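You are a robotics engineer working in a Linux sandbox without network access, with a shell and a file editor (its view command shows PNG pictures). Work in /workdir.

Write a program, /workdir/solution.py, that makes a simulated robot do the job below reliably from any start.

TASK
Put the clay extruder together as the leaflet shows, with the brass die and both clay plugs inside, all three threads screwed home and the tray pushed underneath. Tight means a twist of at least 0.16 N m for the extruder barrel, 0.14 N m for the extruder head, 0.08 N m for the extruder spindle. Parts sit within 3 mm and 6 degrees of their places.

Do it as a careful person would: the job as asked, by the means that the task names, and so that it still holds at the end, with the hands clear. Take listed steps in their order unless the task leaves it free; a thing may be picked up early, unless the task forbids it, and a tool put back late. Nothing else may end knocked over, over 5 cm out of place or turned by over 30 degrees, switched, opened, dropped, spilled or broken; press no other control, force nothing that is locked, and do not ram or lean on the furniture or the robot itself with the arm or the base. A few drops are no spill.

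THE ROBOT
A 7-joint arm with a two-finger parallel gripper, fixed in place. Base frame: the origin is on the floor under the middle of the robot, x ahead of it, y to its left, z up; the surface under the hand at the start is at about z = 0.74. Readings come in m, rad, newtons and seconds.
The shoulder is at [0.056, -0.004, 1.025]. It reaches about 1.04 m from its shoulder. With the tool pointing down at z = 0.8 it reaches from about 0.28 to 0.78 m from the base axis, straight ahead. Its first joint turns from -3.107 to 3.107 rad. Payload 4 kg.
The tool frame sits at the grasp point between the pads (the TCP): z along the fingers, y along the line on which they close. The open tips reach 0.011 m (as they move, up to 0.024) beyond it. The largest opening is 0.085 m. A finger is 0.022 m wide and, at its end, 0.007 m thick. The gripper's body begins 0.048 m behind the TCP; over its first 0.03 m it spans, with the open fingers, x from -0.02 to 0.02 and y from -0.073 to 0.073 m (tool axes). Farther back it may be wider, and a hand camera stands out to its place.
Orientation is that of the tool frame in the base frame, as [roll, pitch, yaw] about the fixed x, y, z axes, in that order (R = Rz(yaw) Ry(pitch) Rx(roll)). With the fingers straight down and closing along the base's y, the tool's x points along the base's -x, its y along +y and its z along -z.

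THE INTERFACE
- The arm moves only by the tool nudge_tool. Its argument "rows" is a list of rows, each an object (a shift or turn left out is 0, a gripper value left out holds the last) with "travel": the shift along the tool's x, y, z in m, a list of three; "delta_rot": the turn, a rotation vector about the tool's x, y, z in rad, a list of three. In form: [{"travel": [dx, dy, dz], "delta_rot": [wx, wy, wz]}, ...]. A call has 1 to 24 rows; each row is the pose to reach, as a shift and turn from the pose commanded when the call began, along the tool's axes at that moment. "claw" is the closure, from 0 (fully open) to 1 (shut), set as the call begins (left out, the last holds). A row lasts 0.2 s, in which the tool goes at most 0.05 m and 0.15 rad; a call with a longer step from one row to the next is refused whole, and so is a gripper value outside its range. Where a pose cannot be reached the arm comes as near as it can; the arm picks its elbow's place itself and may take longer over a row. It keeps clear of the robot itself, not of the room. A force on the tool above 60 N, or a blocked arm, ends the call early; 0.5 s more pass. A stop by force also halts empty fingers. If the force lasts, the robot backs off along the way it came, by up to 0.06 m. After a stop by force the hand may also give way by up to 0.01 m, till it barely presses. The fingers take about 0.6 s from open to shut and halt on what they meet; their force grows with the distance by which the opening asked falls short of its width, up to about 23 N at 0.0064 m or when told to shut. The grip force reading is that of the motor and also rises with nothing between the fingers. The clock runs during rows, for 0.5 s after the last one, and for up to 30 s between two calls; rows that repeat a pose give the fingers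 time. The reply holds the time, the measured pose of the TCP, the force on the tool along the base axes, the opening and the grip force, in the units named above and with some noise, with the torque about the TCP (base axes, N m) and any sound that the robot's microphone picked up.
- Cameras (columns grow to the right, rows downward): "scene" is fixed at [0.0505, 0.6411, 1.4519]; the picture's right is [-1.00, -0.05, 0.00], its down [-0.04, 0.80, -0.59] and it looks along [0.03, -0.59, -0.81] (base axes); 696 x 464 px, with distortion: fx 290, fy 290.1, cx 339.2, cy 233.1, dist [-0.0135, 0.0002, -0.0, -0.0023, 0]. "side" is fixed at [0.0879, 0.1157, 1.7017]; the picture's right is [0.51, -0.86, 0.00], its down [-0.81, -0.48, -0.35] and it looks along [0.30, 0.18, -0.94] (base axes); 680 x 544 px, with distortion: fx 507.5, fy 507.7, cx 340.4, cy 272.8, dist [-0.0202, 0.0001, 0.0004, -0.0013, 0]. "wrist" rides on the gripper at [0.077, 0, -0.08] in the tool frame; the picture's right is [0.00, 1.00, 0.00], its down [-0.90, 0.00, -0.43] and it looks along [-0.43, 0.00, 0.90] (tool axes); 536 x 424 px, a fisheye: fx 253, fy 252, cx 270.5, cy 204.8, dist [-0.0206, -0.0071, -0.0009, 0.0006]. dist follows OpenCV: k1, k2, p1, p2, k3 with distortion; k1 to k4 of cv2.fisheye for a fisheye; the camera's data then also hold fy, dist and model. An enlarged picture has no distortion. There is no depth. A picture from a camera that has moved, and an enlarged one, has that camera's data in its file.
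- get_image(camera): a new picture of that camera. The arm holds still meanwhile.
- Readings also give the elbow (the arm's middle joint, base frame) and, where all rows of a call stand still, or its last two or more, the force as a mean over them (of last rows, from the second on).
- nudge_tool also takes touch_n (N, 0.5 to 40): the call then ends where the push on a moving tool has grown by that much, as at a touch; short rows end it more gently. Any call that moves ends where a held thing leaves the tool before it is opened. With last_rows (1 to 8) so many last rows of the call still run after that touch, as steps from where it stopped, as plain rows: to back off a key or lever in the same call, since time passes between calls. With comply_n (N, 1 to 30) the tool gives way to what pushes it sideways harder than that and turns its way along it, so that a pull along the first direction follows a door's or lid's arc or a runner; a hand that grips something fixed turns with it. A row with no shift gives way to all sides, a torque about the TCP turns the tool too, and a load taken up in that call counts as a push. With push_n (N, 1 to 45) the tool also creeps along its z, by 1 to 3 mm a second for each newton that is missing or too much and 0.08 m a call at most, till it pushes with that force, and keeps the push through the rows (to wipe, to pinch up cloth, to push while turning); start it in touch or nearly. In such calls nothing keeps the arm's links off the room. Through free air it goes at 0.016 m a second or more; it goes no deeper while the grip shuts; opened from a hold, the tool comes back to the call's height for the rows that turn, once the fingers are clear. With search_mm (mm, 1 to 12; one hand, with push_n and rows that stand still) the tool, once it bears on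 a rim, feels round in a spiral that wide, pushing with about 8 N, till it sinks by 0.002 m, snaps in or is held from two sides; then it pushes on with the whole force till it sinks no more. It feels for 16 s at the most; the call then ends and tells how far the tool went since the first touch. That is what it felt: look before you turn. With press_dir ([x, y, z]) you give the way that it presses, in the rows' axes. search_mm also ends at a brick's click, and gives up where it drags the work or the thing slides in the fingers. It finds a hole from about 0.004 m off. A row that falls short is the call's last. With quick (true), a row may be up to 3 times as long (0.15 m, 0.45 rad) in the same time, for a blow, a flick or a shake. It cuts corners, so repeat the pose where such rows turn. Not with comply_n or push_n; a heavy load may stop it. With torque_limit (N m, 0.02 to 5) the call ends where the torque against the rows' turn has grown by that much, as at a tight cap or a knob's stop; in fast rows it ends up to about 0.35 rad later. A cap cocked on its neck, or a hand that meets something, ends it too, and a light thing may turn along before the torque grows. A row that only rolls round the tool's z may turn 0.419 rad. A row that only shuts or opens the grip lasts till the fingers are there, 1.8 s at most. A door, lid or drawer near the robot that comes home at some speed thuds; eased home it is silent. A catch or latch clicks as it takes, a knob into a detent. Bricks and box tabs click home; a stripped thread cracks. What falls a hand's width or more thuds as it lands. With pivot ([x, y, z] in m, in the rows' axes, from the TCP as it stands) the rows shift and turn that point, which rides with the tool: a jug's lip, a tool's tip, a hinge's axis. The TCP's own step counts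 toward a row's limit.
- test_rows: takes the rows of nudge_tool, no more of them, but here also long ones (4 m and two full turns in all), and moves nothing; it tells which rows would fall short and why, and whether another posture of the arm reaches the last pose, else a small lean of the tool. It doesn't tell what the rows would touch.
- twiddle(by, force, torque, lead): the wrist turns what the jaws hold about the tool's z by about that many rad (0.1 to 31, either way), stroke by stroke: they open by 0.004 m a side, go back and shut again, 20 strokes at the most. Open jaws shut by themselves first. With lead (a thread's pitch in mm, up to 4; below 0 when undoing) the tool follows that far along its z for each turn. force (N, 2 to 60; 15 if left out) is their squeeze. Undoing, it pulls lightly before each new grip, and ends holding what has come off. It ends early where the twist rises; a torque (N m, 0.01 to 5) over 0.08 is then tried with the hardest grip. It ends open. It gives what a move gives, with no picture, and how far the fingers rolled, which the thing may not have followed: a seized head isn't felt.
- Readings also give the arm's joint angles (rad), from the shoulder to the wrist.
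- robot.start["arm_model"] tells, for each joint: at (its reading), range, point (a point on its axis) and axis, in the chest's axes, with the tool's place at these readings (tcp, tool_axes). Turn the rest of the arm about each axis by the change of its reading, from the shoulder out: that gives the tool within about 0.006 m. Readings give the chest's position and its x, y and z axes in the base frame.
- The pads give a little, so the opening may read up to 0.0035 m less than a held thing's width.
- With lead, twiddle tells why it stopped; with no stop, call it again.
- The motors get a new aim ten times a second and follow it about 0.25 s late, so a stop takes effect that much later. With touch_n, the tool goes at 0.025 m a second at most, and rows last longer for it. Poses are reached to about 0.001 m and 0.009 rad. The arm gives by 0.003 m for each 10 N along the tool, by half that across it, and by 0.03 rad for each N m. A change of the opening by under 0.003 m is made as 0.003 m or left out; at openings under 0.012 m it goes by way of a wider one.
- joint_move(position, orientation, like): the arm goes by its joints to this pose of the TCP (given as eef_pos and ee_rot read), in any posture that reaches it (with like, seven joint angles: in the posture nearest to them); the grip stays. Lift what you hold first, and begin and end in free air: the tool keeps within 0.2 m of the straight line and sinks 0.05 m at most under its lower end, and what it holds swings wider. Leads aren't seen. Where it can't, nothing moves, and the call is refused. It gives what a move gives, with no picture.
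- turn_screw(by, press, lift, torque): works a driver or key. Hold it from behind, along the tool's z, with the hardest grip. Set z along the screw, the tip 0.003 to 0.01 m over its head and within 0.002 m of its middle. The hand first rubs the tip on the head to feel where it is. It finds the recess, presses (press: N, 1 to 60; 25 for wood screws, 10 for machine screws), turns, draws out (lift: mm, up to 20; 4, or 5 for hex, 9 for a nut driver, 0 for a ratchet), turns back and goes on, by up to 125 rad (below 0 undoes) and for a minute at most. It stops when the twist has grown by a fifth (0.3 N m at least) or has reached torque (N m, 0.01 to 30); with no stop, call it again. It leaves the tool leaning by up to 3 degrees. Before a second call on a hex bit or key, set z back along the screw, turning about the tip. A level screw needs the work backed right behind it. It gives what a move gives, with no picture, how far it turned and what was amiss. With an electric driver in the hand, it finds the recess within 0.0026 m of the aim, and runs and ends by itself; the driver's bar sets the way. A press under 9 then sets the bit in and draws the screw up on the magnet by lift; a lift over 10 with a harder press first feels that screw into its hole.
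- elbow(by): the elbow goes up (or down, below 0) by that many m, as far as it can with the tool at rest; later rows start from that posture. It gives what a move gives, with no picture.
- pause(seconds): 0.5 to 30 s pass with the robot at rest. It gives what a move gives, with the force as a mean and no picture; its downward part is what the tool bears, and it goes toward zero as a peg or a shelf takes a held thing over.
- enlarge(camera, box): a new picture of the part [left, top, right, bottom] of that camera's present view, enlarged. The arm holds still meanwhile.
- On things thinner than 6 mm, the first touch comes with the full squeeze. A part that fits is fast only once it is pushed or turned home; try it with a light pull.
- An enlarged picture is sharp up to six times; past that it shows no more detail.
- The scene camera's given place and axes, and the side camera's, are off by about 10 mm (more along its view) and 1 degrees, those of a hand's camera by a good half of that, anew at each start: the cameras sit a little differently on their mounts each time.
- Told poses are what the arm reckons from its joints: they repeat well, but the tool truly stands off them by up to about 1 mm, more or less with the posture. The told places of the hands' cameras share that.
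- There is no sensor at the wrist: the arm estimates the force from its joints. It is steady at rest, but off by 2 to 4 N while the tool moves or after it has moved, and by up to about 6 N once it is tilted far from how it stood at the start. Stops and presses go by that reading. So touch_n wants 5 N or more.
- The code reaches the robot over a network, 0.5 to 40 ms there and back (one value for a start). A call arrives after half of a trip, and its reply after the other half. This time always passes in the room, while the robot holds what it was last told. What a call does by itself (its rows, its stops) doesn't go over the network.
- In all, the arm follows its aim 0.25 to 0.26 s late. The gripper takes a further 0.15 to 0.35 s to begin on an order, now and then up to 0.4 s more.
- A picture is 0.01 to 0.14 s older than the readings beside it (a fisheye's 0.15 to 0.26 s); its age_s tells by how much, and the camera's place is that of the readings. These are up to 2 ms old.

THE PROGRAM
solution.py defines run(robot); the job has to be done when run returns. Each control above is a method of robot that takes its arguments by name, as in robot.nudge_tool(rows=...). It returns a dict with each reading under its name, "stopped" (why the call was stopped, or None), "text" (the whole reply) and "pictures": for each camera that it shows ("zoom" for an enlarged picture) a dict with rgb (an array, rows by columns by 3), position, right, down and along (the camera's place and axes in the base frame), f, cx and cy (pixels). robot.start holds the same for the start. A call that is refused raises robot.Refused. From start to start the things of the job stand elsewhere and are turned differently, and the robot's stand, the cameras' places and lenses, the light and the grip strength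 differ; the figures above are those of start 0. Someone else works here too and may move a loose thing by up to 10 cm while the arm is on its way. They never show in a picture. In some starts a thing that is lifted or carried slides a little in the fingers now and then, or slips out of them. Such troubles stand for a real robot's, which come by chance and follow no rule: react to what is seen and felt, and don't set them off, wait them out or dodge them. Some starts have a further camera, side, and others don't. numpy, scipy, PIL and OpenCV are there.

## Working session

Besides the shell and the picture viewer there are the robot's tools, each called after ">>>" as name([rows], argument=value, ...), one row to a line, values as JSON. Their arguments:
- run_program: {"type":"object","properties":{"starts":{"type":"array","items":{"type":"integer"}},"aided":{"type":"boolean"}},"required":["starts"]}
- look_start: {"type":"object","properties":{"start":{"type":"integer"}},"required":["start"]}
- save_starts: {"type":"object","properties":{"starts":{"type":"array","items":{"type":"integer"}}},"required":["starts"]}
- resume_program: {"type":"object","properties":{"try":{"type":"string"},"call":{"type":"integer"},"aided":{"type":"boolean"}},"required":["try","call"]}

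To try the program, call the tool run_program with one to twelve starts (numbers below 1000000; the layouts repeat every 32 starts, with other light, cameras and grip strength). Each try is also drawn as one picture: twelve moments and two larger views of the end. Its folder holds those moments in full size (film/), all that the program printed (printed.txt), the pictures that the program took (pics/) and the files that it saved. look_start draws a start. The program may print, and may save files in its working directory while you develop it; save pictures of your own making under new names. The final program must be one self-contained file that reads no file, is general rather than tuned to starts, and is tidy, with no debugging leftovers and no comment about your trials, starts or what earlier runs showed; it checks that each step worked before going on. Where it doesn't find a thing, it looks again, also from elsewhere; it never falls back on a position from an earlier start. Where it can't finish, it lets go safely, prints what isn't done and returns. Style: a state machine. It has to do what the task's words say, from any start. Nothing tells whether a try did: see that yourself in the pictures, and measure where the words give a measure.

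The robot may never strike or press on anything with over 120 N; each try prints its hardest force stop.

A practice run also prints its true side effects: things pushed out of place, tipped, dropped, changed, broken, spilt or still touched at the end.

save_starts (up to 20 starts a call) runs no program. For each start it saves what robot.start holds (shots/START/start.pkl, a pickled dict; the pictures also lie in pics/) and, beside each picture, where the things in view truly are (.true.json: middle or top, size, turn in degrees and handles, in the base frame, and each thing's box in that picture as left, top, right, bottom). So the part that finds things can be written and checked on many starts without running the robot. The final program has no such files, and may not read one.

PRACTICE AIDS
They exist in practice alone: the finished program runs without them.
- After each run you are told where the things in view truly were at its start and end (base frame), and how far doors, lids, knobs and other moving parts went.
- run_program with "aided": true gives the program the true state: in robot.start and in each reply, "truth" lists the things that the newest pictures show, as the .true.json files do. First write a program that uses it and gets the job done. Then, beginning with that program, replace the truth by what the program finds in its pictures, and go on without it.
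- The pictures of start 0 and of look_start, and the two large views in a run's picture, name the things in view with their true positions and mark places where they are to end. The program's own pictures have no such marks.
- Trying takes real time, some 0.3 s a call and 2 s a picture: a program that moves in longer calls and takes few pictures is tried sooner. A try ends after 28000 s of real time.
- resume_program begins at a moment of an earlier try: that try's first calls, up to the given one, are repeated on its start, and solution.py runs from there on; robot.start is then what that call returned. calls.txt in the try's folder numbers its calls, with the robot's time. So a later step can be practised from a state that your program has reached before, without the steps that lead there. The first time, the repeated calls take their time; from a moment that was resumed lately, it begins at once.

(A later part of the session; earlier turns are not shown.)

View /workdir/runs/002_start0/pics/001_zoom.png

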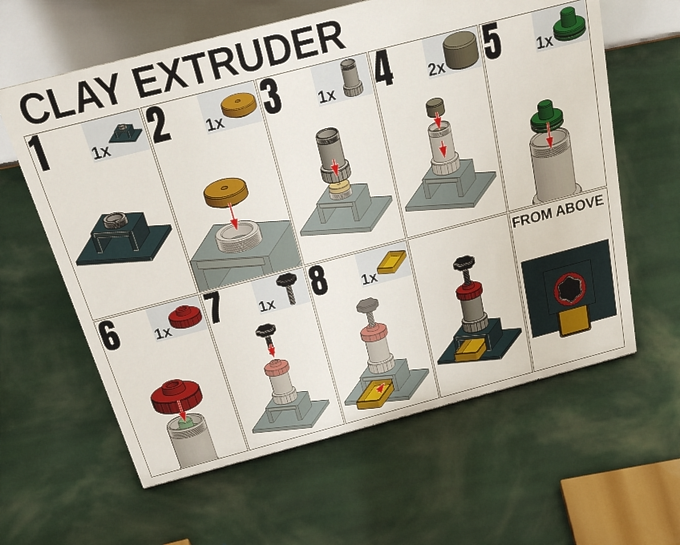

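View /workdir/runs/002_start0/pics/002_zoom.png

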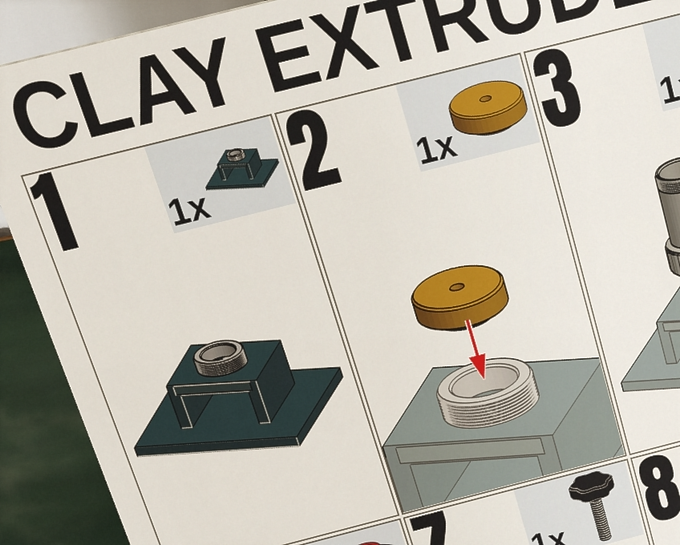

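View /workdir/runs/002_start0/pics/003_zoom.png

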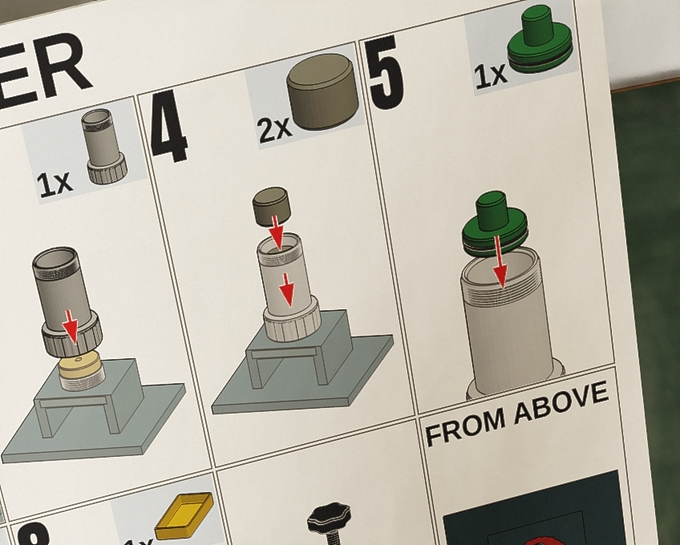

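View /workdir/runs/002_start0/pics/004_zoom.png

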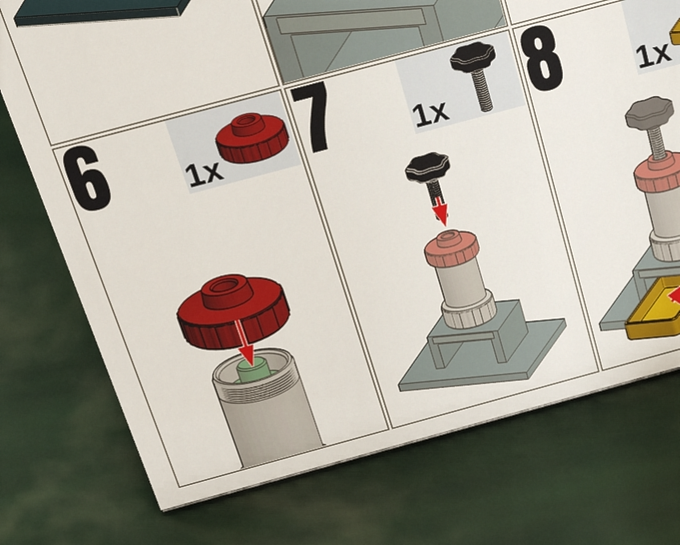

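View /workdir/runs/002_start0/pics/005_zoom.png

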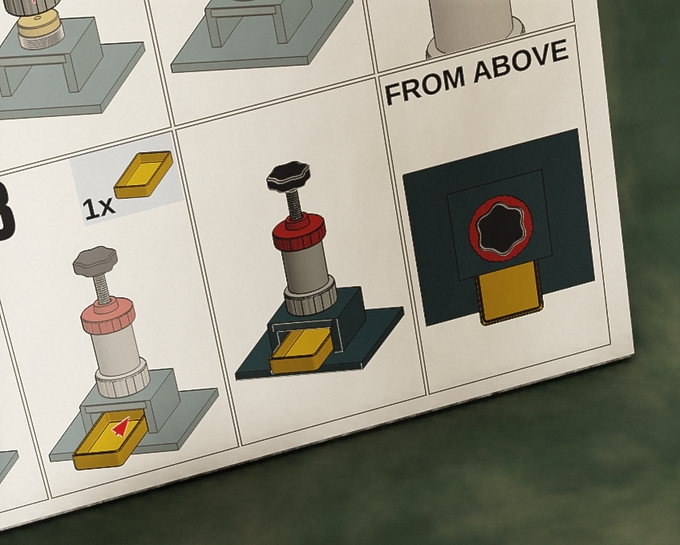

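View /workdir/runs/002_start0/pics/006_zoom.png

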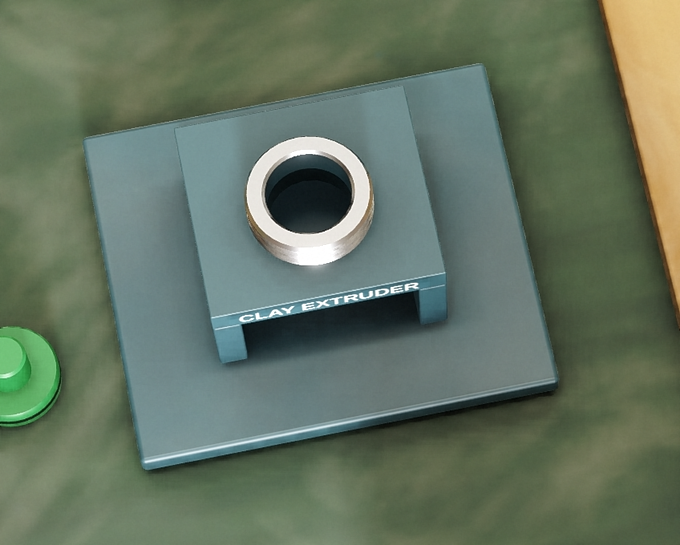

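View /workdir/runs/002_start0/pics/007_zoom.png

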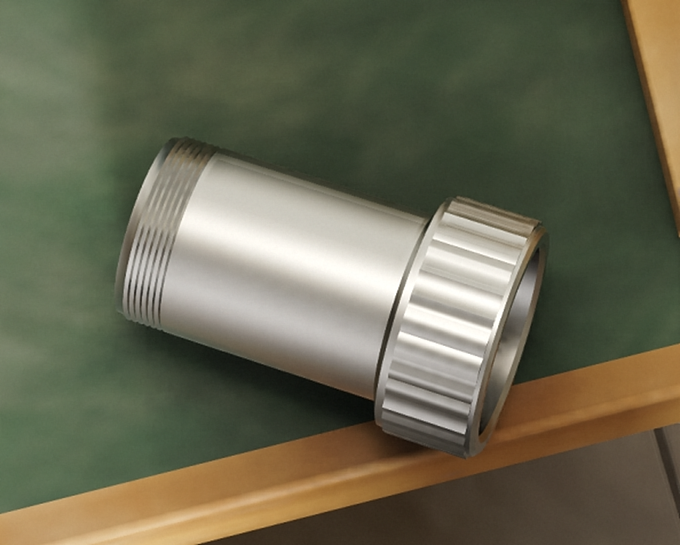

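View /workdir/runs/002_start0/pics/008_zoom.png

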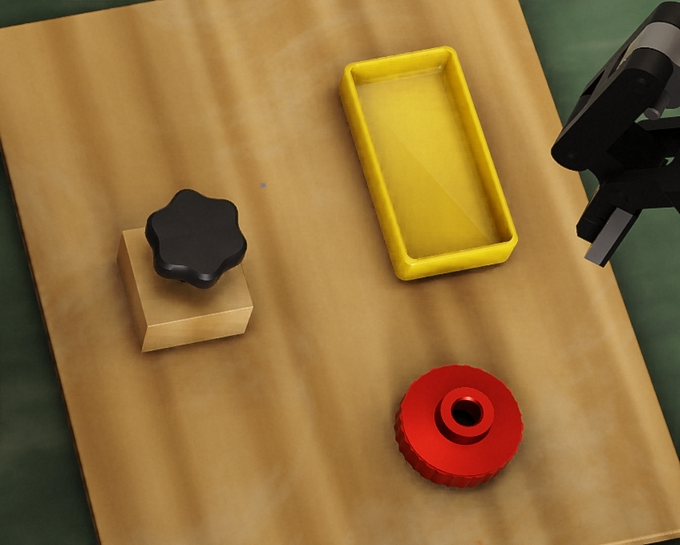

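View /workdir/runs/002_start0/pics/009_zoom.png

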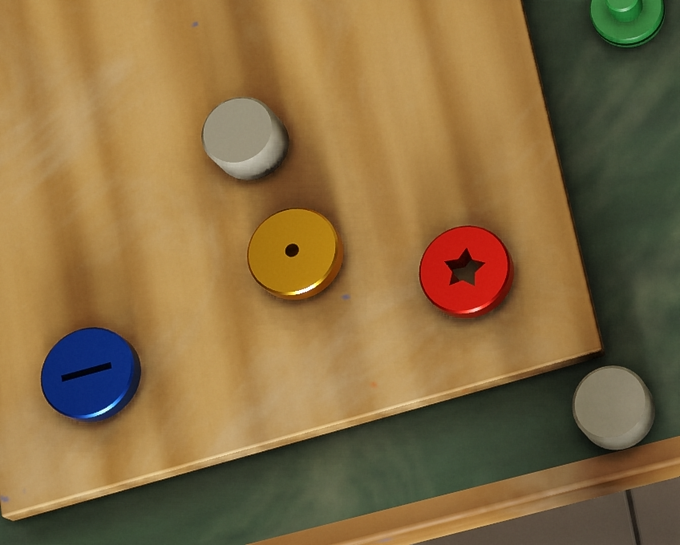

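View /workdir/runs/002_start0/film.png

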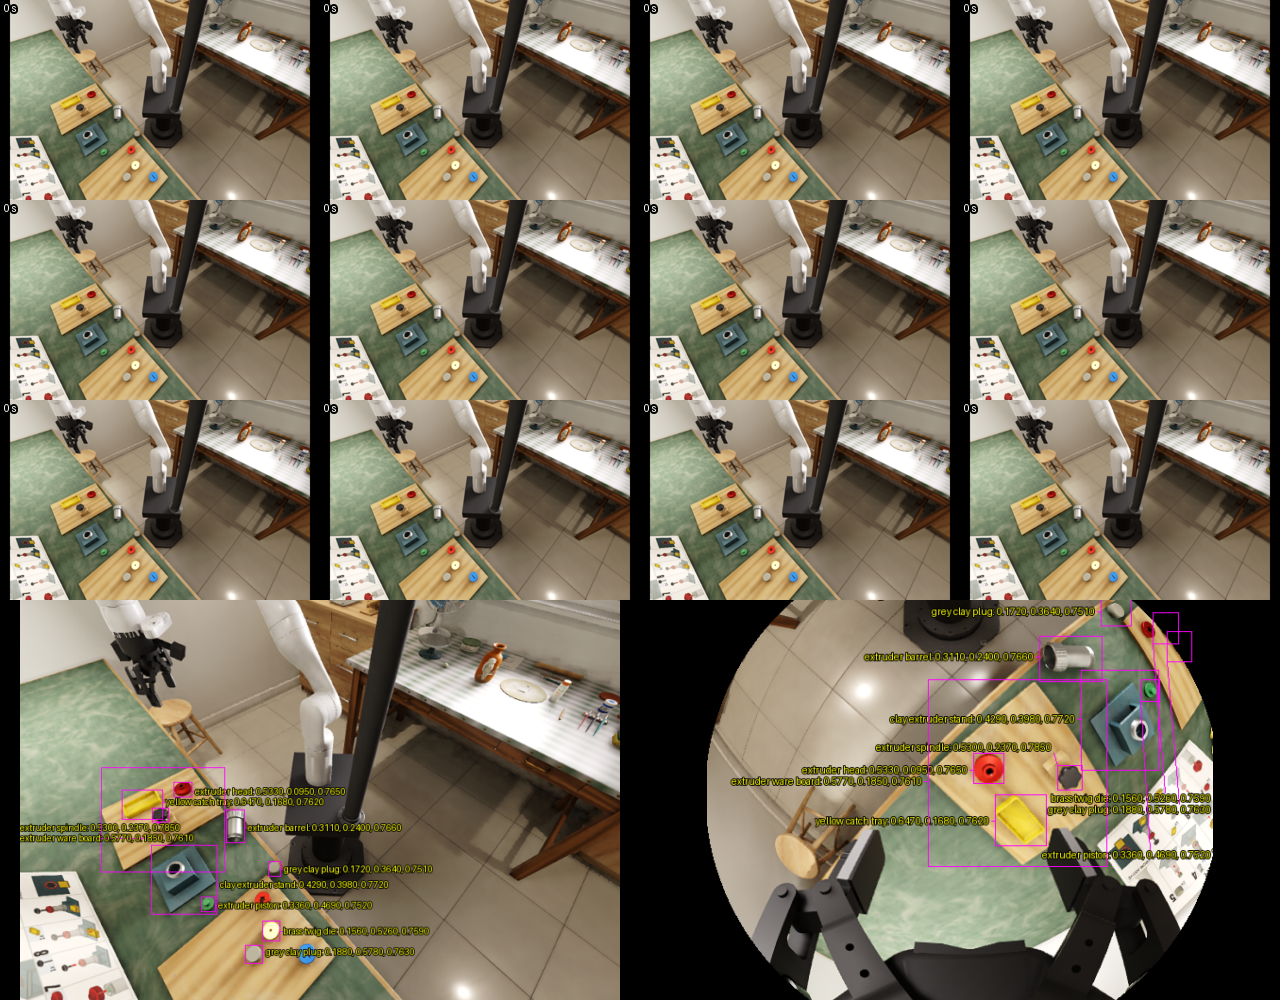

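```bash
cd /workdir; cat > lay.py <<'EOF'
import json, glob, pickle, numpy as np
for s in range(32):
    st = pickle.load(open(f'shots/{s}/start.pkl','rb'))
    th = {}
    for c in ['scene','side','wrist']:
        try:
            for t in json.load(open(f'shots/{s}/pics/000_{c}.true.json'))['things']:
                th[(t['name'],tuple(t['centre']))] = t
        except FileNotFoundError: pass
    print('==',s, st['eef_pos'], st['ee_rot'], list(st['pictures']), st['joint angles'])
    for k,t in sorted(th.items()):
        c=t['centre']
        print('   %-22s'%t['name'], c, 'r=%.2f'%np.hypot(c[0],c[1]), t['size'], t['yaw'], t['tilt'], t['foot_top_z'], {k:v for k,v in t.items() if k not in ('name','centre','size','yaw','tilt','foot_top_z','box')} or '')
EOF
python3 lay.py | head -200
```

```text
== 0 [0.4567, 0.0473, 1.0971] [-3.138, -0.002, 3.141] ['scene', 'wrist', 'side'] [-0.726, 0.621, -1.552, 1.429, 0.627, 1.677, 2.395]
   brass twig die         [0.156, 0.526, 0.759] r=0.55 [0.041, 0.041, 0.014] 173.0 0 [0.752, 0.766] 
   clay extruder stand    [0.429, 0.398, 0.772] r=0.59 [0.15, 0.13, 0.064] -47.0 0 [0.74, 0.804] 
   extruder barrel        [0.311, 0.24, 0.766] r=0.39 [0.055, 0.055, 0.088] 157.0 95 [0.731, 0.8] 
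   extruder head          [0.533, 0.095, 0.765] r=0.54 [0.055, 0.055, 0.026] -53.0 0 [0.752, 0.778] 
   extruder piston        [0.336, 0.469, 0.752] r=0.58 [0.035, 0.035, 0.024] 149.0 0 [0.74, 0.764] 
   extruder spindle       [0.53, 0.237, 0.785] r=0.58 [0.043, 0.046, 0.067] -48.0 0 [0.752, 0.819] 
   extruder ware board    [0.577, 0.185, 0.761] r=0.61 [0.27, 0.32, 0.042] -48.0 0 [0.74, 0.782] 
   grey clay plug         [0.172, 0.364, 0.751] r=0.40 [0.034, 0.034, 0.023] 15.0 0 [0.74, 0.763] 
   grey clay plug         [0.188, 0.578, 0.763] r=0.61 [0.034, 0.034, 0.023] 137.0 0 [0.752, 0.775] 
   yellow catch tray      [0.647, 0.168, 0.762] r=0.67 [0.056, 0.11, 0.02] -48.0 0 [0.752, 0.772] 
== 1 [0.2865, 0.3598, 1.057] [-3.141, 0.0, 3.142] ['scene', 'wrist', 'side'] [0.955, 0.284, -0.068, 1.487, 0.019, 1.37, 2.117]
   blue ribbon die        [0.211, 0.494, 0.759] r=0.54 [0.041, 0.041, 0.014] -47.0 0 [0.752, 0.766] 
   brass twig die         [0.458, 0.401, 0.75] r=0.61 [0.041, 0.041, 0.014] 82.0 16 [0.736, 0.765] 
   clay extruder stand    [0.57, 0.32, 0.772] r=0.65 [0.15, 0.13, 0.064] -40.0 0 [0.74, 0.804] 
   die ware board         [0.35, 0.507, 0.746] r=0.62 [0.27, 0.32, 0.012] -47.0 0 [0.74, 0.752] 
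   extruder barrel        [0.5, 0.181, 0.766] r=0.53 [0.055, 0.055, 0.088] -68.0 95 [0.729, 0.802] 
   extruder head          [0.664, 0.046, 0.765] r=0.67 [0.055, 0.055, 0.026] -14.0 0 [0.752, 0.778] 
   extruder piston        [0.431, 0.246, 0.752] r=0.50 [0.035, 0.035, 0.024] -127.0 0 [0.74, 0.764] 
   extruder spindle       [0.683, 0.174, 0.785] r=0.70 [0.043, 0.046, 0.067] -50.0 0 [0.752, 0.819] 
   grey clay plug         [0.335, 0.494, 0.763] r=0.60 [0.034, 0.034, 0.023] 133.0 0 [0.752, 0.775] 
   grey clay plug         [0.453, 0.574, 0.763] r=0.73 [0.034, 0.034, 0.023] -109.0 0 [0.752, 0.775] 
   red star die           [0.328, 0.37, 0.759] r=0.49 [0.041, 0.041, 0.014] -47.0 0 [0.752, 0.766] 
   yellow catch tray      [0.797, 0.101, 0.762] r=0.80 [0.056, 0.11, 0.02] -50.0 0 [0.752, 0.772] 
== 2 [0.2092, 0.4671, 0.9995] [3.142, 0.0, -3.141] ['scene', 'wrist', 'side'] [1.255, 0.468, -0.007, 1.398, 0.003, 1.276, 1.88]
   blue ribbon die        [0.176, 0.615, 0.759] r=0.64 [0.041, 0.041, 0.014] -45.0 0 [0.752, 0.766] 
   brass twig die         [0.344, 0.396, 0.747] r=0.52 [0.041, 0.041, 0.014] -159.0 0 [0.74, 0.754] 
   clay extruder stand    [0.538, 0.42, 0.772] r=0.68 [0.15, 0.13, 0.064] -42.0 0 [0.74, 0.804] 
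   die ware board         [0.314, 0.634, 0.746] r=0.71 [0.27, 0.32, 0.012] -45.0 0 [0.74, 0.752] 
   extruder barrel        [0.649, 0.096, 0.777] r=0.66 [0.055, 0.055, 0.088] 117.0 95 [0.746, 0.809] 
   extruder head          [0.429, 0.264, 0.753] r=0.50 [0.055, 0.055, 0.026] 43.0 0 [0.74, 0.766] 
   extruder piston        [0.15, 0.54, 0.752] r=0.56 [0.035, 0.035, 0.024] 171.0 0 [0.74, 0.764] 
   extruder spindle       [0.656, 0.276, 0.785] r=0.71 [0.043, 0.046, 0.067] -46.0 0 [0.752, 0.819] 
   grey clay plug         [0.3, 0.619, 0.763] r=0.69 [0.034, 0.034, 0.023] 135.0 0 [0.752, 0.775] 
   grey clay plug         [0.485, 0.547, 0.751] r=0.73 [0.034, 0.034, 0.023] 55.0 0 [0.74, 0.763] 
   red star die           [0.297, 0.496, 0.759] r=0.58 [0.041, 0.041, 0.014] -45.0 0 [0.752, 0.766] 
   yellow catch tray      [0.774, 0.209, 0.762] r=0.80 [0.056, 0.11, 0.02] -46.0 0 [0.752, 0.772] 
== 3 [0.429, 0.1657, 1.0264] [-3.141, 0.0, -3.141] ['scene', 'wrist', 'side'] [-0.068, 0.319, -0.658, 1.613, 0.202, 1.278, 2.519]
   brass twig die         [0.231, 0.632, 0.759] r=0.67 [0.041, 0.041, 0.014] 100.0 0 [0.752, 0.766] 
   clay extruder stand    [0.449, 0.373, 0.772] r=0.58 [0.15, 0.13, 0.064] -54.0 0 [0.74, 0.804] 
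   extruder barrel        [0.54, 0.302, 0.766] r=0.62 [0.055, 0.055, 0.088] 127.0 95 [0.723, 0.808] 
   extruder head          [0.401, 0.235, 0.753] r=0.46 [0.055, 0.055, 0.026] 44.0 0 [0.74, 0.766] 
   extruder piston        [0.346, 0.31, 0.752] r=0.46 [0.035, 0.035, 0.024] 135.0 0 [0.74, 0.764] 
   extruder spindle       [0.581, 0.207, 0.785] r=0.62 [0.043, 0.046, 0.067] -48.0 0 [0.752, 0.819] 
   extruder ware board    [0.628, 0.155, 0.761] r=0.65 [0.27, 0.32, 0.042] -48.0 0 [0.74, 0.782] 
   grey clay plug         [0.231, 0.544, 0.763] r=0.59 [0.034, 0.034, 0.023] 137.0 0 [0.752, 0.775] 
   grey clay plug         [0.416, 0.588, 0.763] r=0.72 [0.034, 0.034, 0.023] 45.0 0 [0.752, 0.775] 
   red star die           [0.232, 0.42, 0.759] r=0.48 [0.041, 0.041, 0.014] -43.0 0 [0.752, 0.766] 
   yellow catch tray      [0.698, 0.137, 0.762] r=0.71 [0.056, 0.11, 0.02] -48.0 0 [0.752, 0.772] 
== 4 [0.4458, 0.1125, 1.0582] [3.142, 0.0, -3.141] ['scene', 'wrist', 'side'] [-0.48, 0.426, -1.127, 1.534, 0.387, 1.426, 2.471]
   brass twig die         [0.338, 0.56, 0.759] r=0.65 [0.041, 0.041, 0.014] 179.0 0 [0.752, 0.766] 
   clay extruder stand    [0.478, 0.485, 0.772] r=0.68 [0.15, 0.13, 0.064] -76.0 0 [0.74, 0.804] 
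   extruder barrel        [0.594, 0.485, 0.766] r=0.77 [0.055, 0.055, 0.088] -45.0 95 [0.727, 0.805] 
   extruder head          [0.647, 0.103, 0.765] r=0.66 [0.055, 0.055, 0.026] -44.0 0 [0.752, 0.778] 
   extruder piston        [0.155, 0.514, 0.752] r=0.54 [0.035, 0.035, 0.024] -43.0 0 [0.74, 0.764] 
   extruder spindle       [0.619, 0.308, 0.785] r=0.69 [0.043, 0.046, 0.067] -45.0 0 [0.752, 0.819] 
   extruder ware board    [0.668, 0.258, 0.761] r=0.72 [0.27, 0.32, 0.042] -45.0 0 [0.74, 0.782] 
   grey clay plug         [0.27, 0.638, 0.763] r=0.69 [0.034, 0.034, 0.023] 133.0 0 [0.752, 0.775] 
   grey clay plug         [0.361, 0.339, 0.751] r=0.50 [0.034, 0.034, 0.023] 81.0 0 [0.74, 0.763] 
   yellow catch tray      [0.739, 0.244, 0.762] r=0.78 [0.056, 0.11, 0.02] -45.0 0 [0.752, 0.772] 
== 5 [0.4582, 0.04, 1.097] [3.141, 0.0, 3.14] ['scene', 'wrist', 'side'] [-0.747, 0.623, -1.553, 1.431, 0.627, 1.674, 2.412]
   brass twig die         [0.159, 0.595, 0.759] r=0.62 [0.041, 0.041, 0.014] 109.0 0 [0.752, 0.766] 
   clay extruder stand    [0.476, 0.366, 0.772] r=0.60 [0.15, 0.13, 0.064] -42.0 0 [0.74, 0.804] 
   extruder barrel        [0.522, 0.157, 0.777] r=0.55 [0.055, 0.055, 0.088] -14.0 95 [0.746, 0.809] 
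   extruder head          [0.608, 0.4, 0.753] r=0.73 [0.055, 0.055, 0.026] -61.0 0 [0.74, 0.766] 
   extruder piston        [0.19, 0.46, 0.764] r=0.50 [0.035, 0.035, 0.024] -98.0 0 [0.752, 0.776] 
   extruder spindle       [0.583, 0.202, 0.785] r=0.62 [0.043, 0.046, 0.067] -45.0 0 [0.752, 0.819] 
   extruder ware board    [0.633, 0.152, 0.761] r=0.65 [0.27, 0.32, 0.042] -45.0 0 [0.74, 0.782] 
   grey clay plug         [0.232, 0.531, 0.763] r=0.58 [0.034, 0.034, 0.023] 136.0 0 [0.752, 0.775] 
   grey clay plug         [0.288, 0.598, 0.763] r=0.66 [0.034, 0.034, 0.023] 169.0 0 [0.752, 0.775] 
   yellow catch tray      [0.704, 0.138, 0.762] r=0.72 [0.056, 0.11, 0.02] -45.0 0 [0.752, 0.772] 
== 6 [0.4431, 0.3142, 1.0567] [-3.141, 0.0, -3.141] ['scene', 'wrist', 'side'] [0.648, 0.454, -0.063, 1.237, 0.028, 1.452, 2.435]
   brass twig die         [0.326, 0.649, 0.759] r=0.73 [0.041, 0.041, 0.014] 168.0 0 [0.752, 0.766] 
   clay extruder stand    [0.493, 0.42, 0.772] r=0.65 [0.15, 0.13, 0.064] -40.0 0 [0.74, 0.804] 
   die ware board         [0.293, 0.582, 0.746] r=0.65 [0.27, 0.32, 0.012] -49.0 0 [0.74, 0.752] 
   extruder barrel        [0.582, 0.353, 0.766] r=0.68 [0.055, 0.055, 0.088] 134.0 95 [0.724, 0.807] 
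   extruder head          [0.778, 0.266, 0.765] r=0.82 [0.055, 0.055, 0.026] -58.0 0 [0.752, 0.778] 
   extruder piston        [0.417, 0.335, 0.752] r=0.53 [0.035, 0.035, 0.024] 177.0 0 [0.74, 0.764] 
   extruder spindle       [0.61, 0.227, 0.785] r=0.65 [0.043, 0.046, 0.067] -45.0 0 [0.752, 0.819] 
   extruder ware board    [0.66, 0.177, 0.761] r=0.68 [0.27, 0.32, 0.042] -45.0 0 [0.74, 0.782] 
   grey clay plug         [0.277, 0.568, 0.763] r=0.63 [0.034, 0.034, 0.023] 131.0 0 [0.752, 0.775] 
   grey clay plug         [0.387, 0.591, 0.763] r=0.71 [0.034, 0.034, 0.023] -5.0 0 [0.752, 0.775] 
   red star die           [0.265, 0.445, 0.759] r=0.52 [0.041, 0.041, 0.014] -49.0 0 [0.752, 0.766] 
   yellow catch tray      [0.73, 0.164, 0.762] r=0.75 [0.056, 0.11, 0.02] -45.0 0 [0.752, 0.772] 
== 7 [0.4805, 0.159, 1.0248] [3.14, 0.0, 3.14] ['scene', 'wrist', 'side'] [-0.138, 0.461, -0.768, 1.47, 0.323, 1.34, 2.489]
   brass twig die         [0.323, 0.575, 0.759] r=0.66 [0.041, 0.041, 0.014] -172.0 0 [0.752, 0.766] 
   clay extruder stand    [0.439, 0.376, 0.772] r=0.58 [0.15, 0.13, 0.064] -49.0 0 [0.74, 0.804] 
   extruder barrel        [0.727, 0.298, 0.773] r=0.79 [0.055, 0.055, 0.088] 42.0 106 [0.734, 0.811] 
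   extruder head          [0.493, 0.22, 0.762] r=0.54 [0.055, 0.055, 0.026] 8.0 20 [0.736, 0.787] 
   extruder piston        [0.338, 0.301, 0.752] r=0.45 [0.035, 0.035, 0.024] 169.0 0 [0.74, 0.764] 
   extruder spindle       [0.588, 0.203, 0.785] r=0.62 [0.043, 0.046, 0.067] -48.0 0 [0.752, 0.819] 
   extruder ware board    [0.635, 0.151, 0.761] r=0.65 [0.27, 0.32, 0.042] -48.0 0 [0.74, 0.782] 
   grey clay plug         [0.226, 0.54, 0.763] r=0.59 [0.034, 0.034, 0.023] 131.0 0 [0.752, 0.775] 
   grey clay plug         [0.48, 0.511, 0.751] r=0.70 [0.034, 0.034, 0.023] 161.0 0 [0.74, 0.763] 
   yellow catch tray      [0.704, 0.133, 0.762] r=0.72 [0.056, 0.11, 0.02] -48.0 0 [0.752, 0.772] 
== 8 [0.3505, 0.3826, 1.0006] [3.14, 0.0, -3.141] ['scene', 'wrist', 'side'] [0.922, 0.442, 0.003, 1.435, -0.002, 1.262, 2.225]
   brass twig die         [0.322, 0.57, 0.759] r=0.65 [0.041, 0.041, 0.014] -84.0 0 [0.752, 0.766] 
   clay extruder stand    [0.372, 0.426, 0.772] r=0.57 [0.15, 0.13, 0.064] -65.0 0 [0.74, 0.804] 
   die ware board         [0.139, 0.582, 0.746] r=0.60 [0.27, 0.32, 0.012] -51.0 0 [0.74, 0.752] 
   extruder barrel        [0.463, 0.043, 0.777] r=0.46 [0.055, 0.055, 0.088] 169.0 95 [0.746, 0.809] 
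   extruder head          [0.283, 0.18, 0.753] r=0.34 [0.055, 0.055, 0.026] 3.0 0 [0.74, 0.766] 
   extruder leaflet       [0.545, 0.615, 0.873] r=0.82 [0.42, 0.193, 0.265] -42.0 0 [0.74, 1.005] 
   extruder piston        [0.251, 0.618, 0.764] r=0.67 [0.035, 0.035, 0.024] -108.0 0 [0.752, 0.776] 
   extruder spindle       [0.467, 0.226, 0.785] r=0.52 [0.043, 0.046, 0.067] -45.0 0 [0.752, 0.819] 
   extruder ware board    [0.516, 0.177, 0.761] r=0.55 [0.27, 0.32, 0.042] -45.0 0 [0.74, 0.782] 
   grey clay plug         [0.123, 0.57, 0.763] r=0.58 [0.034, 0.034, 0.023] 129.0 0 [0.752, 0.775] 
   grey clay plug         [0.134, 0.503, 0.763] r=0.52 [0.034, 0.034, 0.023] -126.0 0 [0.752, 0.775] 
   red star die           [0.106, 0.447, 0.759] r=0.46 [0.041, 0.041, 0.014] -51.0 0 [0.752, 0.766] 
   yellow catch tray      [0.587, 0.163, 0.762] r=0.61 [0.056, 0.11, 0.02] -45.0 0 [0.752, 0.772] 
== 9 [0.3235, 0.3272, 1.0407] [3.14, 0.0, 3.14] ['scene', 'wrist', 'side'] [0.862, 0.278, -0.037, 1.548, 0.01, 1.314, 2.241]
   blue ribbon die        [0.133, 0.593, 0.759] r=0.61 [0.041, 0.041, 0.014] -54.0 0 [0.752, 0.766] 
   brass twig die         [0.321, 0.494, 0.759] r=0.59 [0.041, 0.041, 0.014] 95.0 0 [0.752, 0.766] 
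   clay extruder stand    [0.499, 0.412, 0.772] r=0.65 [0.15, 0.13, 0.064] -42.0 0 [0.74, 0.804] 
   die ware board         [0.272, 0.589, 0.746] r=0.65 [0.27, 0.32, 0.012] -54.0 0 [0.74, 0.752] 
   extruder barrel        [0.815, 0.134, 0.773] r=0.83 [0.055, 0.055, 0.088] -57.0 83 [0.74, 0.806] 
   extruder head          [0.446, 0.285, 0.753] r=0.53 [0.055, 0.055, 0.026] 113.0 0 [0.74, 0.766] 
   extruder piston        [0.224, 0.629, 0.764] r=0.67 [0.035, 0.035, 0.024] 39.0 0 [0.752, 0.776] 
   extruder spindle       [0.618, 0.248, 0.785] r=0.67 [0.043, 0.046, 0.067] -51.0 0 [0.752, 0.819] 
   grey clay plug         [0.256, 0.577, 0.763] r=0.63 [0.034, 0.034, 0.023] 126.0 0 [0.752, 0.775] 
   grey clay plug         [0.588, 0.469, 0.751] r=0.75 [0.034, 0.034, 0.023] 54.0 0 [0.74, 0.763] 
   red star die           [0.233, 0.455, 0.759] r=0.51 [0.041, 0.041, 0.014] -54.0 0 [0.752, 0.766] 
   yellow catch tray      [0.73, 0.172, 0.762] r=0.75 [0.056, 0.11, 0.02] -51.0 0 [0.752, 0.772] 
== 10 [0.2816, 0.3494, 1.0835] [3.141, -0.002, -3.141] ['scene', 'wrist', 'side'] [0.984, 0.246, -0.021, 1.454, 0.003, 1.443, 2.135]
   blue ribbon die        [0.108, 0.605, 0.759] r=0.61 [0.041, 0.041, 0.014] -42.0 0 [0.752, 0.766] 
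   brass twig die         [0.281, 0.437, 0.747] r=0.52 [0.041, 0.041, 0.014] -165.0 0 [0.74, 0.754] 
   clay extruder stand    [0.463, 0.451, 0.772] r=0.65 [0.15, 0.13, 0.064] -32.0 0 [0.74, 0.804] 
   die ware board         [0.245, 0.629, 0.746] r=0.68 [0.27, 0.32, 0.012] -42.0 0 [0.74, 0.752] 
   extruder barrel        [0.635, 0.106, 0.777] r=0.64 [0.055, 0.055, 0.088] 93.0 95 [0.746, 0.809] 
   extruder head          [0.676, 0.33, 0.765] r=0.75 [0.055, 0.055, 0.026] 160.0 0 [0.752, 0.778] 
   extruder piston        [0.279, 0.656, 0.764] r=0.71 [0.035, 0.035, 0.024] 102.0 0 [0.752, 0.776] 
   extruder spindle       [0.583, 0.272, 0.785] r=0.64 [0.043, 0.046, 0.067] -45.0 0 [0.752, 0.819] 
   grey clay plug         [0.231, 0.614, 0.763] r=0.66 [0.034, 0.034, 0.023] 138.0 0 [0.752, 0.775] 
   grey clay plug         [0.327, 0.325, 0.751] r=0.46 [0.034, 0.034, 0.023] 27.0 0 [0.74, 0.763] 
   red star die           [0.234, 0.49, 0.759] r=0.54 [0.041, 0.041, 0.014] -42.0 0 [0.752, 0.766] 
   yellow catch tray      [0.704, 0.209, 0.762] r=0.73 [0.056, 0.11, 0.02] -45.0 0 [0.752, 0.772] 
== 11 [0.2372, 0.3532, 1.0408] [3.141, -0.002, 3.141] ['scene', 'wrist', 'side'] [1.096, 0.222, -0.007, 1.621, 0.0, 1.297, 2.039]
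   blue ribbon die        [0.145, 0.551, 0.759] r=0.57 [0.041, 0.041, 0.014] -61.0 0 [0.752, 0.766] 
   brass twig die         [0.333, 0.193, 0.747] r=0.38 [0.041, 0.041, 0.014] 27.0 0 [0.74, 0.754] 
   clay extruder stand    [0.502, 0.327, 0.772] r=0.60 [0.15, 0.13, 0.064] -63.0 0 [0.74, 0.804] 
   die ware board         [0.283, 0.53, 0.746] r=0.60 [0.27, 0.32, 0.012] -61.0 0 [0.74, 0.752] 
   extruder barrel        [0.584, -0.01, 0.777] r=0.58 [0.055, 0.055, 0.088] -11.0 95 [0.746, 0.809] 
   extruder head          [0.493, 0.111, 0.765] r=0.51 [0.055, 0.055, 0.026] -69.0 0 [0.752, 0.778] 
   extruder piston        [0.362, 0.257, 0.752] r=0.44 [0.035, 0.035, 0.024] 106.0 0 [0.74, 0.764] 
   extruder spindle       [0.615, 0.157, 0.785] r=0.63 [0.043, 0.046, 0.067] -42.0 0 [0.752, 0.819] 
   grey clay plug         [0.265, 0.52, 0.763] r=0.58 [0.034, 0.034, 0.023] 119.0 0 [0.752, 0.775] 
   grey clay plug         [0.375, 0.454, 0.763] r=0.59 [0.034, 0.034, 0.023] -170.0 0 [0.752, 0.775] 
   red star die           [0.227, 0.402, 0.759] r=0.46 [0.041, 0.041, 0.014] -61.0 0 [0.752, 0.766] 
   yellow catch tray      [0.738, 0.099, 0.762] r=0.74 [0.056, 0.11, 0.02] -42.0 0 [0.752, 0.772] 
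== 12 [0.2813, 0.3638, 1.0035] [-3.142, 0.0, 3.142] ['scene', 'wrist', 'side'] [1.019, 0.319, -0.002, 1.614, 0.0, 1.208, 2.119]
   blue ribbon die        [0.156, 0.481, 0.759] r=0.51 [0.041, 0.041, 0.014] -42.0 0 [0.752, 0.766] 
   brass twig die         [0.181, 0.373, 0.752] r=0.41 [0.041, 0.041, 0.014] -25.0 29 [0.734, 0.771] 
   clay extruder stand    [0.491, 0.354, 0.772] r=0.61 [0.15, 0.13, 0.064] -51.0 0 [0.74, 0.804] 
   die ware board         [0.292, 0.506, 0.746] r=0.58 [0.27, 0.32, 0.012] -42.0 0 [0.74, 0.752] 
   extruder barrel        [0.573, 0.093, 0.777] r=0.58 [0.055, 0.055, 0.088] 87.0 95 [0.746, 0.809] 
   extruder head          [0.672, -0.084, 0.761] r=0.68 [0.055, 0.055, 0.026] 48.0 19 [0.738, 0.784] 
   extruder piston        [0.333, 0.412, 0.764] r=0.53 [0.035, 0.035, 0.024] 22.0 0 [0.752, 0.776] 
   extruder spindle       [0.619, 0.166, 0.785] r=0.64 [0.043, 0.046, 0.067] -45.0 0 [0.752, 0.819] 
   grey clay plug         [0.279, 0.491, 0.763] r=0.56 [0.034, 0.034, 0.023] 138.0 0 [0.752, 0.775] 
   grey clay plug         [0.339, 0.532, 0.763] r=0.63 [0.034, 0.034, 0.023] -7.0 0 [0.752, 0.775] 
   red star die           [0.283, 0.368, 0.759] r=0.46 [0.041, 0.041, 0.014] -42.0 0 [0.752, 0.766] 
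   yellow catch tray      [0.739, 0.103, 0.762] r=0.75 [0.056, 0.11, 0.02] -45.0 0 [0.752, 0.772] 
== 13 [0.432, 0.1188, 1.0044] [3.14, 0.0, 3.14] ['scene', 'wrist', 'side'] [-0.372, 0.374, -0.927, 1.7, 0.314, 1.225, 2.512]
   brass twig die         [0.418, 0.276, 0.747] r=0.50 [0.041, 0.041, 0.014] -16.0 0 [0.74, 0.754] 
   clay extruder stand    [0.547, 0.384, 0.772] r=0.67 [0.15, 0.13, 0.064] -44.0 0 [0.74, 0.804] 
   extruder barrel        [0.655, 0.353, 0.765] r=0.74 [0.055, 0.055, 0.088] 117.0 95 [0.725, 0.806] 
   extruder head          [0.631, 0.072, 0.765] r=0.64 [0.055, 0.055, 0.026] -76.0 0 [0.752, 0.778] 
   extruder piston        [0.332, 0.305, 0.752] r=0.45 [0.035, 0.035, 0.024] 16.0 0 [0.74, 0.764] 
   extruder spindle       [0.654, 0.2, 0.785] r=0.68 [0.043, 0.046, 0.067] -49.0 0 [0.752, 0.819] 
   extruder ware board    [0.7, 0.147, 0.761] r=0.72 [0.27, 0.32, 0.042] -49.0 0 [0.74, 0.782] 
   grey clay plug         [0.312, 0.523, 0.763] r=0.61 [0.034, 0.034, 0.023] 140.0 0 [0.752, 0.775] 
   grey clay plug         [0.487, 0.563, 0.763] r=0.74 [0.034, 0.034, 0.023] 174.0 0 [0.752, 0.775] 
   red star die           [0.319, 0.399, 0.759] r=0.51 [0.041, 0.041, 0.014] -40.0 0 [0.752, 0.766] 
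   yellow catch tray      [0.769, 0.128, 0.762] r=0.78 [0.056, 0.11, 0.02] -49.0 0 [0.752, 0.772] 
== 14 [-0.0223, 0.3753, 1.0837] [-3.14, 0.0, -3.14] ['scene', 'wrist', 'side'] [1.55, 0.19, -0.29, 1.534, 0.054, 1.428, 1.3]
   brass twig die         [0.446, 0.711, 0.759] r=0.84 [0.041, 0.041, 0.014] -68.0 0 [0.752, 0.766] 
   clay extruder stand    [0.448, 0.527, 0.772] r=0.69 [0.15, 0.13, 0.064] -48.0 0 [0.74, 0.804] 
   extruder barrel        [0.367, 0.307, 0.766] r=0.48 [0.055, 0.055, 0.088] -118.0 95 [0.731, 0.8] 
   extruder head          [0.557, 0.44, 0.76] r=0.71 [0.055, 0.055, 0.026] -137.0 15 [0.74, 0.779] 
   extruder piston        [0.258, 0.426, 0.752] r=0.50 [0.035, 0.035, 0.024] 108.0 0 [0.74, 0.764] 
   extruder spindle       [0.583, 0.343, 0.785] r=0.68 [0.043, 0.046, 0.067] -45.0 0 [0.752, 0.819] 
   grey clay plug         [0.231, 0.669, 0.763] r=0.71 [0.034, 0.034, 0.023] 136.0 0 [0.752, 0.775] 
   grey clay plug         [0.287, 0.726, 0.763] r=0.78 [0.034, 0.034, 0.023] 21.0 0 [0.752, 0.775] 
   red star die           [0.23, 0.545, 0.759] r=0.59 [0.041, 0.041, 0.014] -44.0 0 [0.752, 0.766] 
   yellow catch tray      [0.704, 0.279, 0.762] r=0.76 [0.056, 0.11, 0.02] -45.0 0 [0.752, 0.772] 
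== 15 [0.3396, 0.3095, 1.0525] [3.14, 0.0, 3.142] ['scene', 'wrist', 'side'] [0.819, 0.265, -0.017, 1.527, 0.003, 1.349, 2.306]
   blue ribbon die        [0.213, 0.583, 0.759] r=0.62 [0.041, 0.041, 0.014] -43.0 0 [0.752, 0.766] 
   brass twig die         [0.471, 0.523, 0.754] r=0.70 [0.041, 0.041, 0.014] -165.0 35 [0.732, 0.776] 
   clay extruder stand    [0.566, 0.403, 0.772] r=0.69 [0.15, 0.13, 0.064] -33.0 0 [0.74, 0.804] 
   die ware board         [0.35, 0.604, 0.746] r=0.70 [0.27, 0.32, 0.012] -43.0 0 [0.74, 0.752] 
   extruder barrel        [0.745, 0.306, 0.777] r=0.81 [0.055, 0.055, 0.088] 101.0 95 [0.746, 0.809] 
   extruder head          [0.642, 0.132, 0.765] r=0.66 [0.055, 0.055, 0.026] 56.0 0 [0.752, 0.778] 
   extruder piston        [0.259, 0.624, 0.764] r=0.68 [0.035, 0.035, 0.024] 27.0 0 [0.752, 0.776] 
   extruder spindle       [0.693, 0.231, 0.785] r=0.73 [0.043, 0.046, 0.067] -48.0 0 [0.752, 0.819] 
   grey clay plug         [0.336, 0.59, 0.763] r=0.68 [0.034, 0.034, 0.023] 137.0 0 [0.752, 0.775] 
   grey clay plug         [0.416, 0.263, 0.751] r=0.49 [0.034, 0.034, 0.023] 140.0 0 [0.74, 0.763] 
   red star die           [0.336, 0.466, 0.759] r=0.57 [0.041, 0.041, 0.014] -43.0 0 [0.752, 0.766] 
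   yellow catch tray      [0.81, 0.161, 0.762] r=0.83 [0.056, 0.11, 0.02] -48.0 0 [0.752, 0.772] 
== 16 [0.26, 0.3892, 1.0082] [3.142, 0.0, -3.142] ['scene', 'wrist', 'side'] [1.077, 0.342, -0.021, 1.564, 0.009, 1.236, 2.042]
   blue ribbon die        [0.075, 0.642, 0.759] r=0.65 [0.041, 0.041, 0.014] -41.0 0 [0.752, 0.766] 
   brass twig die         [0.298, 0.356, 0.747] r=0.46 [0.041, 0.041, 0.014] 70.0 0 [0.74, 0.754] Traceback (most recent call last):
  File "/workdir/lay.py", line 13, in <module>
    print('   %-22s'%t['name'], c, 'r=%.2f'%np.hypot(c[0],c[1]), t['size'], t['yaw'], t['tilt'], t['foot_top_z'], {k:v for k,v in t.items() if k not in ('name','centre','size','yaw','tilt','foot_top_z','box')} or '')
    ~~~~~^^^^^^^^^^^^^^^^^^^^^^^^^^^^^^^^^^^^^^^^^^^^^^^^^^^^^^^^^^^^^^^^^^^^^^^^^^^^^^^^^^^^^^^^^^^^^^^^^^^^^^^^^^^^^^^^^^^^^^^^^^^^^^^^^^^^^^^^^^^^^^^^^^^^^^^^^^^^^^^^^^^^^^^^^^^^^^^^^^^^^^^^^^^^^^^^^^^^^^^^^^^^^^^
BrokenPipeError: [Errno 32] Broken pipe
```

```bash
cd /workdir; cat > mont.py <<'EOF'
import sys, cv2, numpy as np
def mont(files, cols, w, out, labels=None):
    ims=[]
    for i,f in enumerate(files):
        im = cv2.imread(f) if isinstance(f,str) else f
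        h=int(im.shape[0]*w/im.shape[1])
        im=cv2.resize(im,(w,h),interpolation=cv2.INTER_AREA if w<im.shape[1] else cv2.INTER_CUBIC)
        lab = labels[i] if labels else (f[-28:] if isinstance(f,str) else str(i))
        cv2.putText(im,lab,(3,14),0,0.45,(0,0,0),3); cv2.putText(im,lab,(3,14),0,0.45,(0,255,255),1)
        ims.append(im)
    H=max(i.shape[0] for i in ims)
    rows=(len(ims)+cols-1)//cols
    M=np.zeros((rows*H,cols*w,3),np.uint8)
    for i,im in enumerate(ims):
        M[i//cols*H:i//cols*H+im.shape[0], i%cols*w:(i%cols+1)*w]=im
    cv2.imwrite(out,M)
if __name__=='__main__':
    mont(sys.argv[4:], int(sys.argv[2]), int(sys.argv[3]), sys.argv[1])
EOF
mkdir -p v
python3 mont.py v/a.png 3 640 $(for s in 1 2 3 4 5 6 7 8 9; do echo shots/$s/pics/000_side.png; done)
python3 mont.py v/b.png 3 640 $(for s in 1 2 3 4 5 6 7 8 9; do echo shots/$s/pics/000_scene.png; done)
python3 mont.py v/c.png 3 536 $(for s in 1 2 3 4 5 6 7 8 9; do echo shots/$s/pics/000_wrist.png; done)
```

```text
(no output)
```

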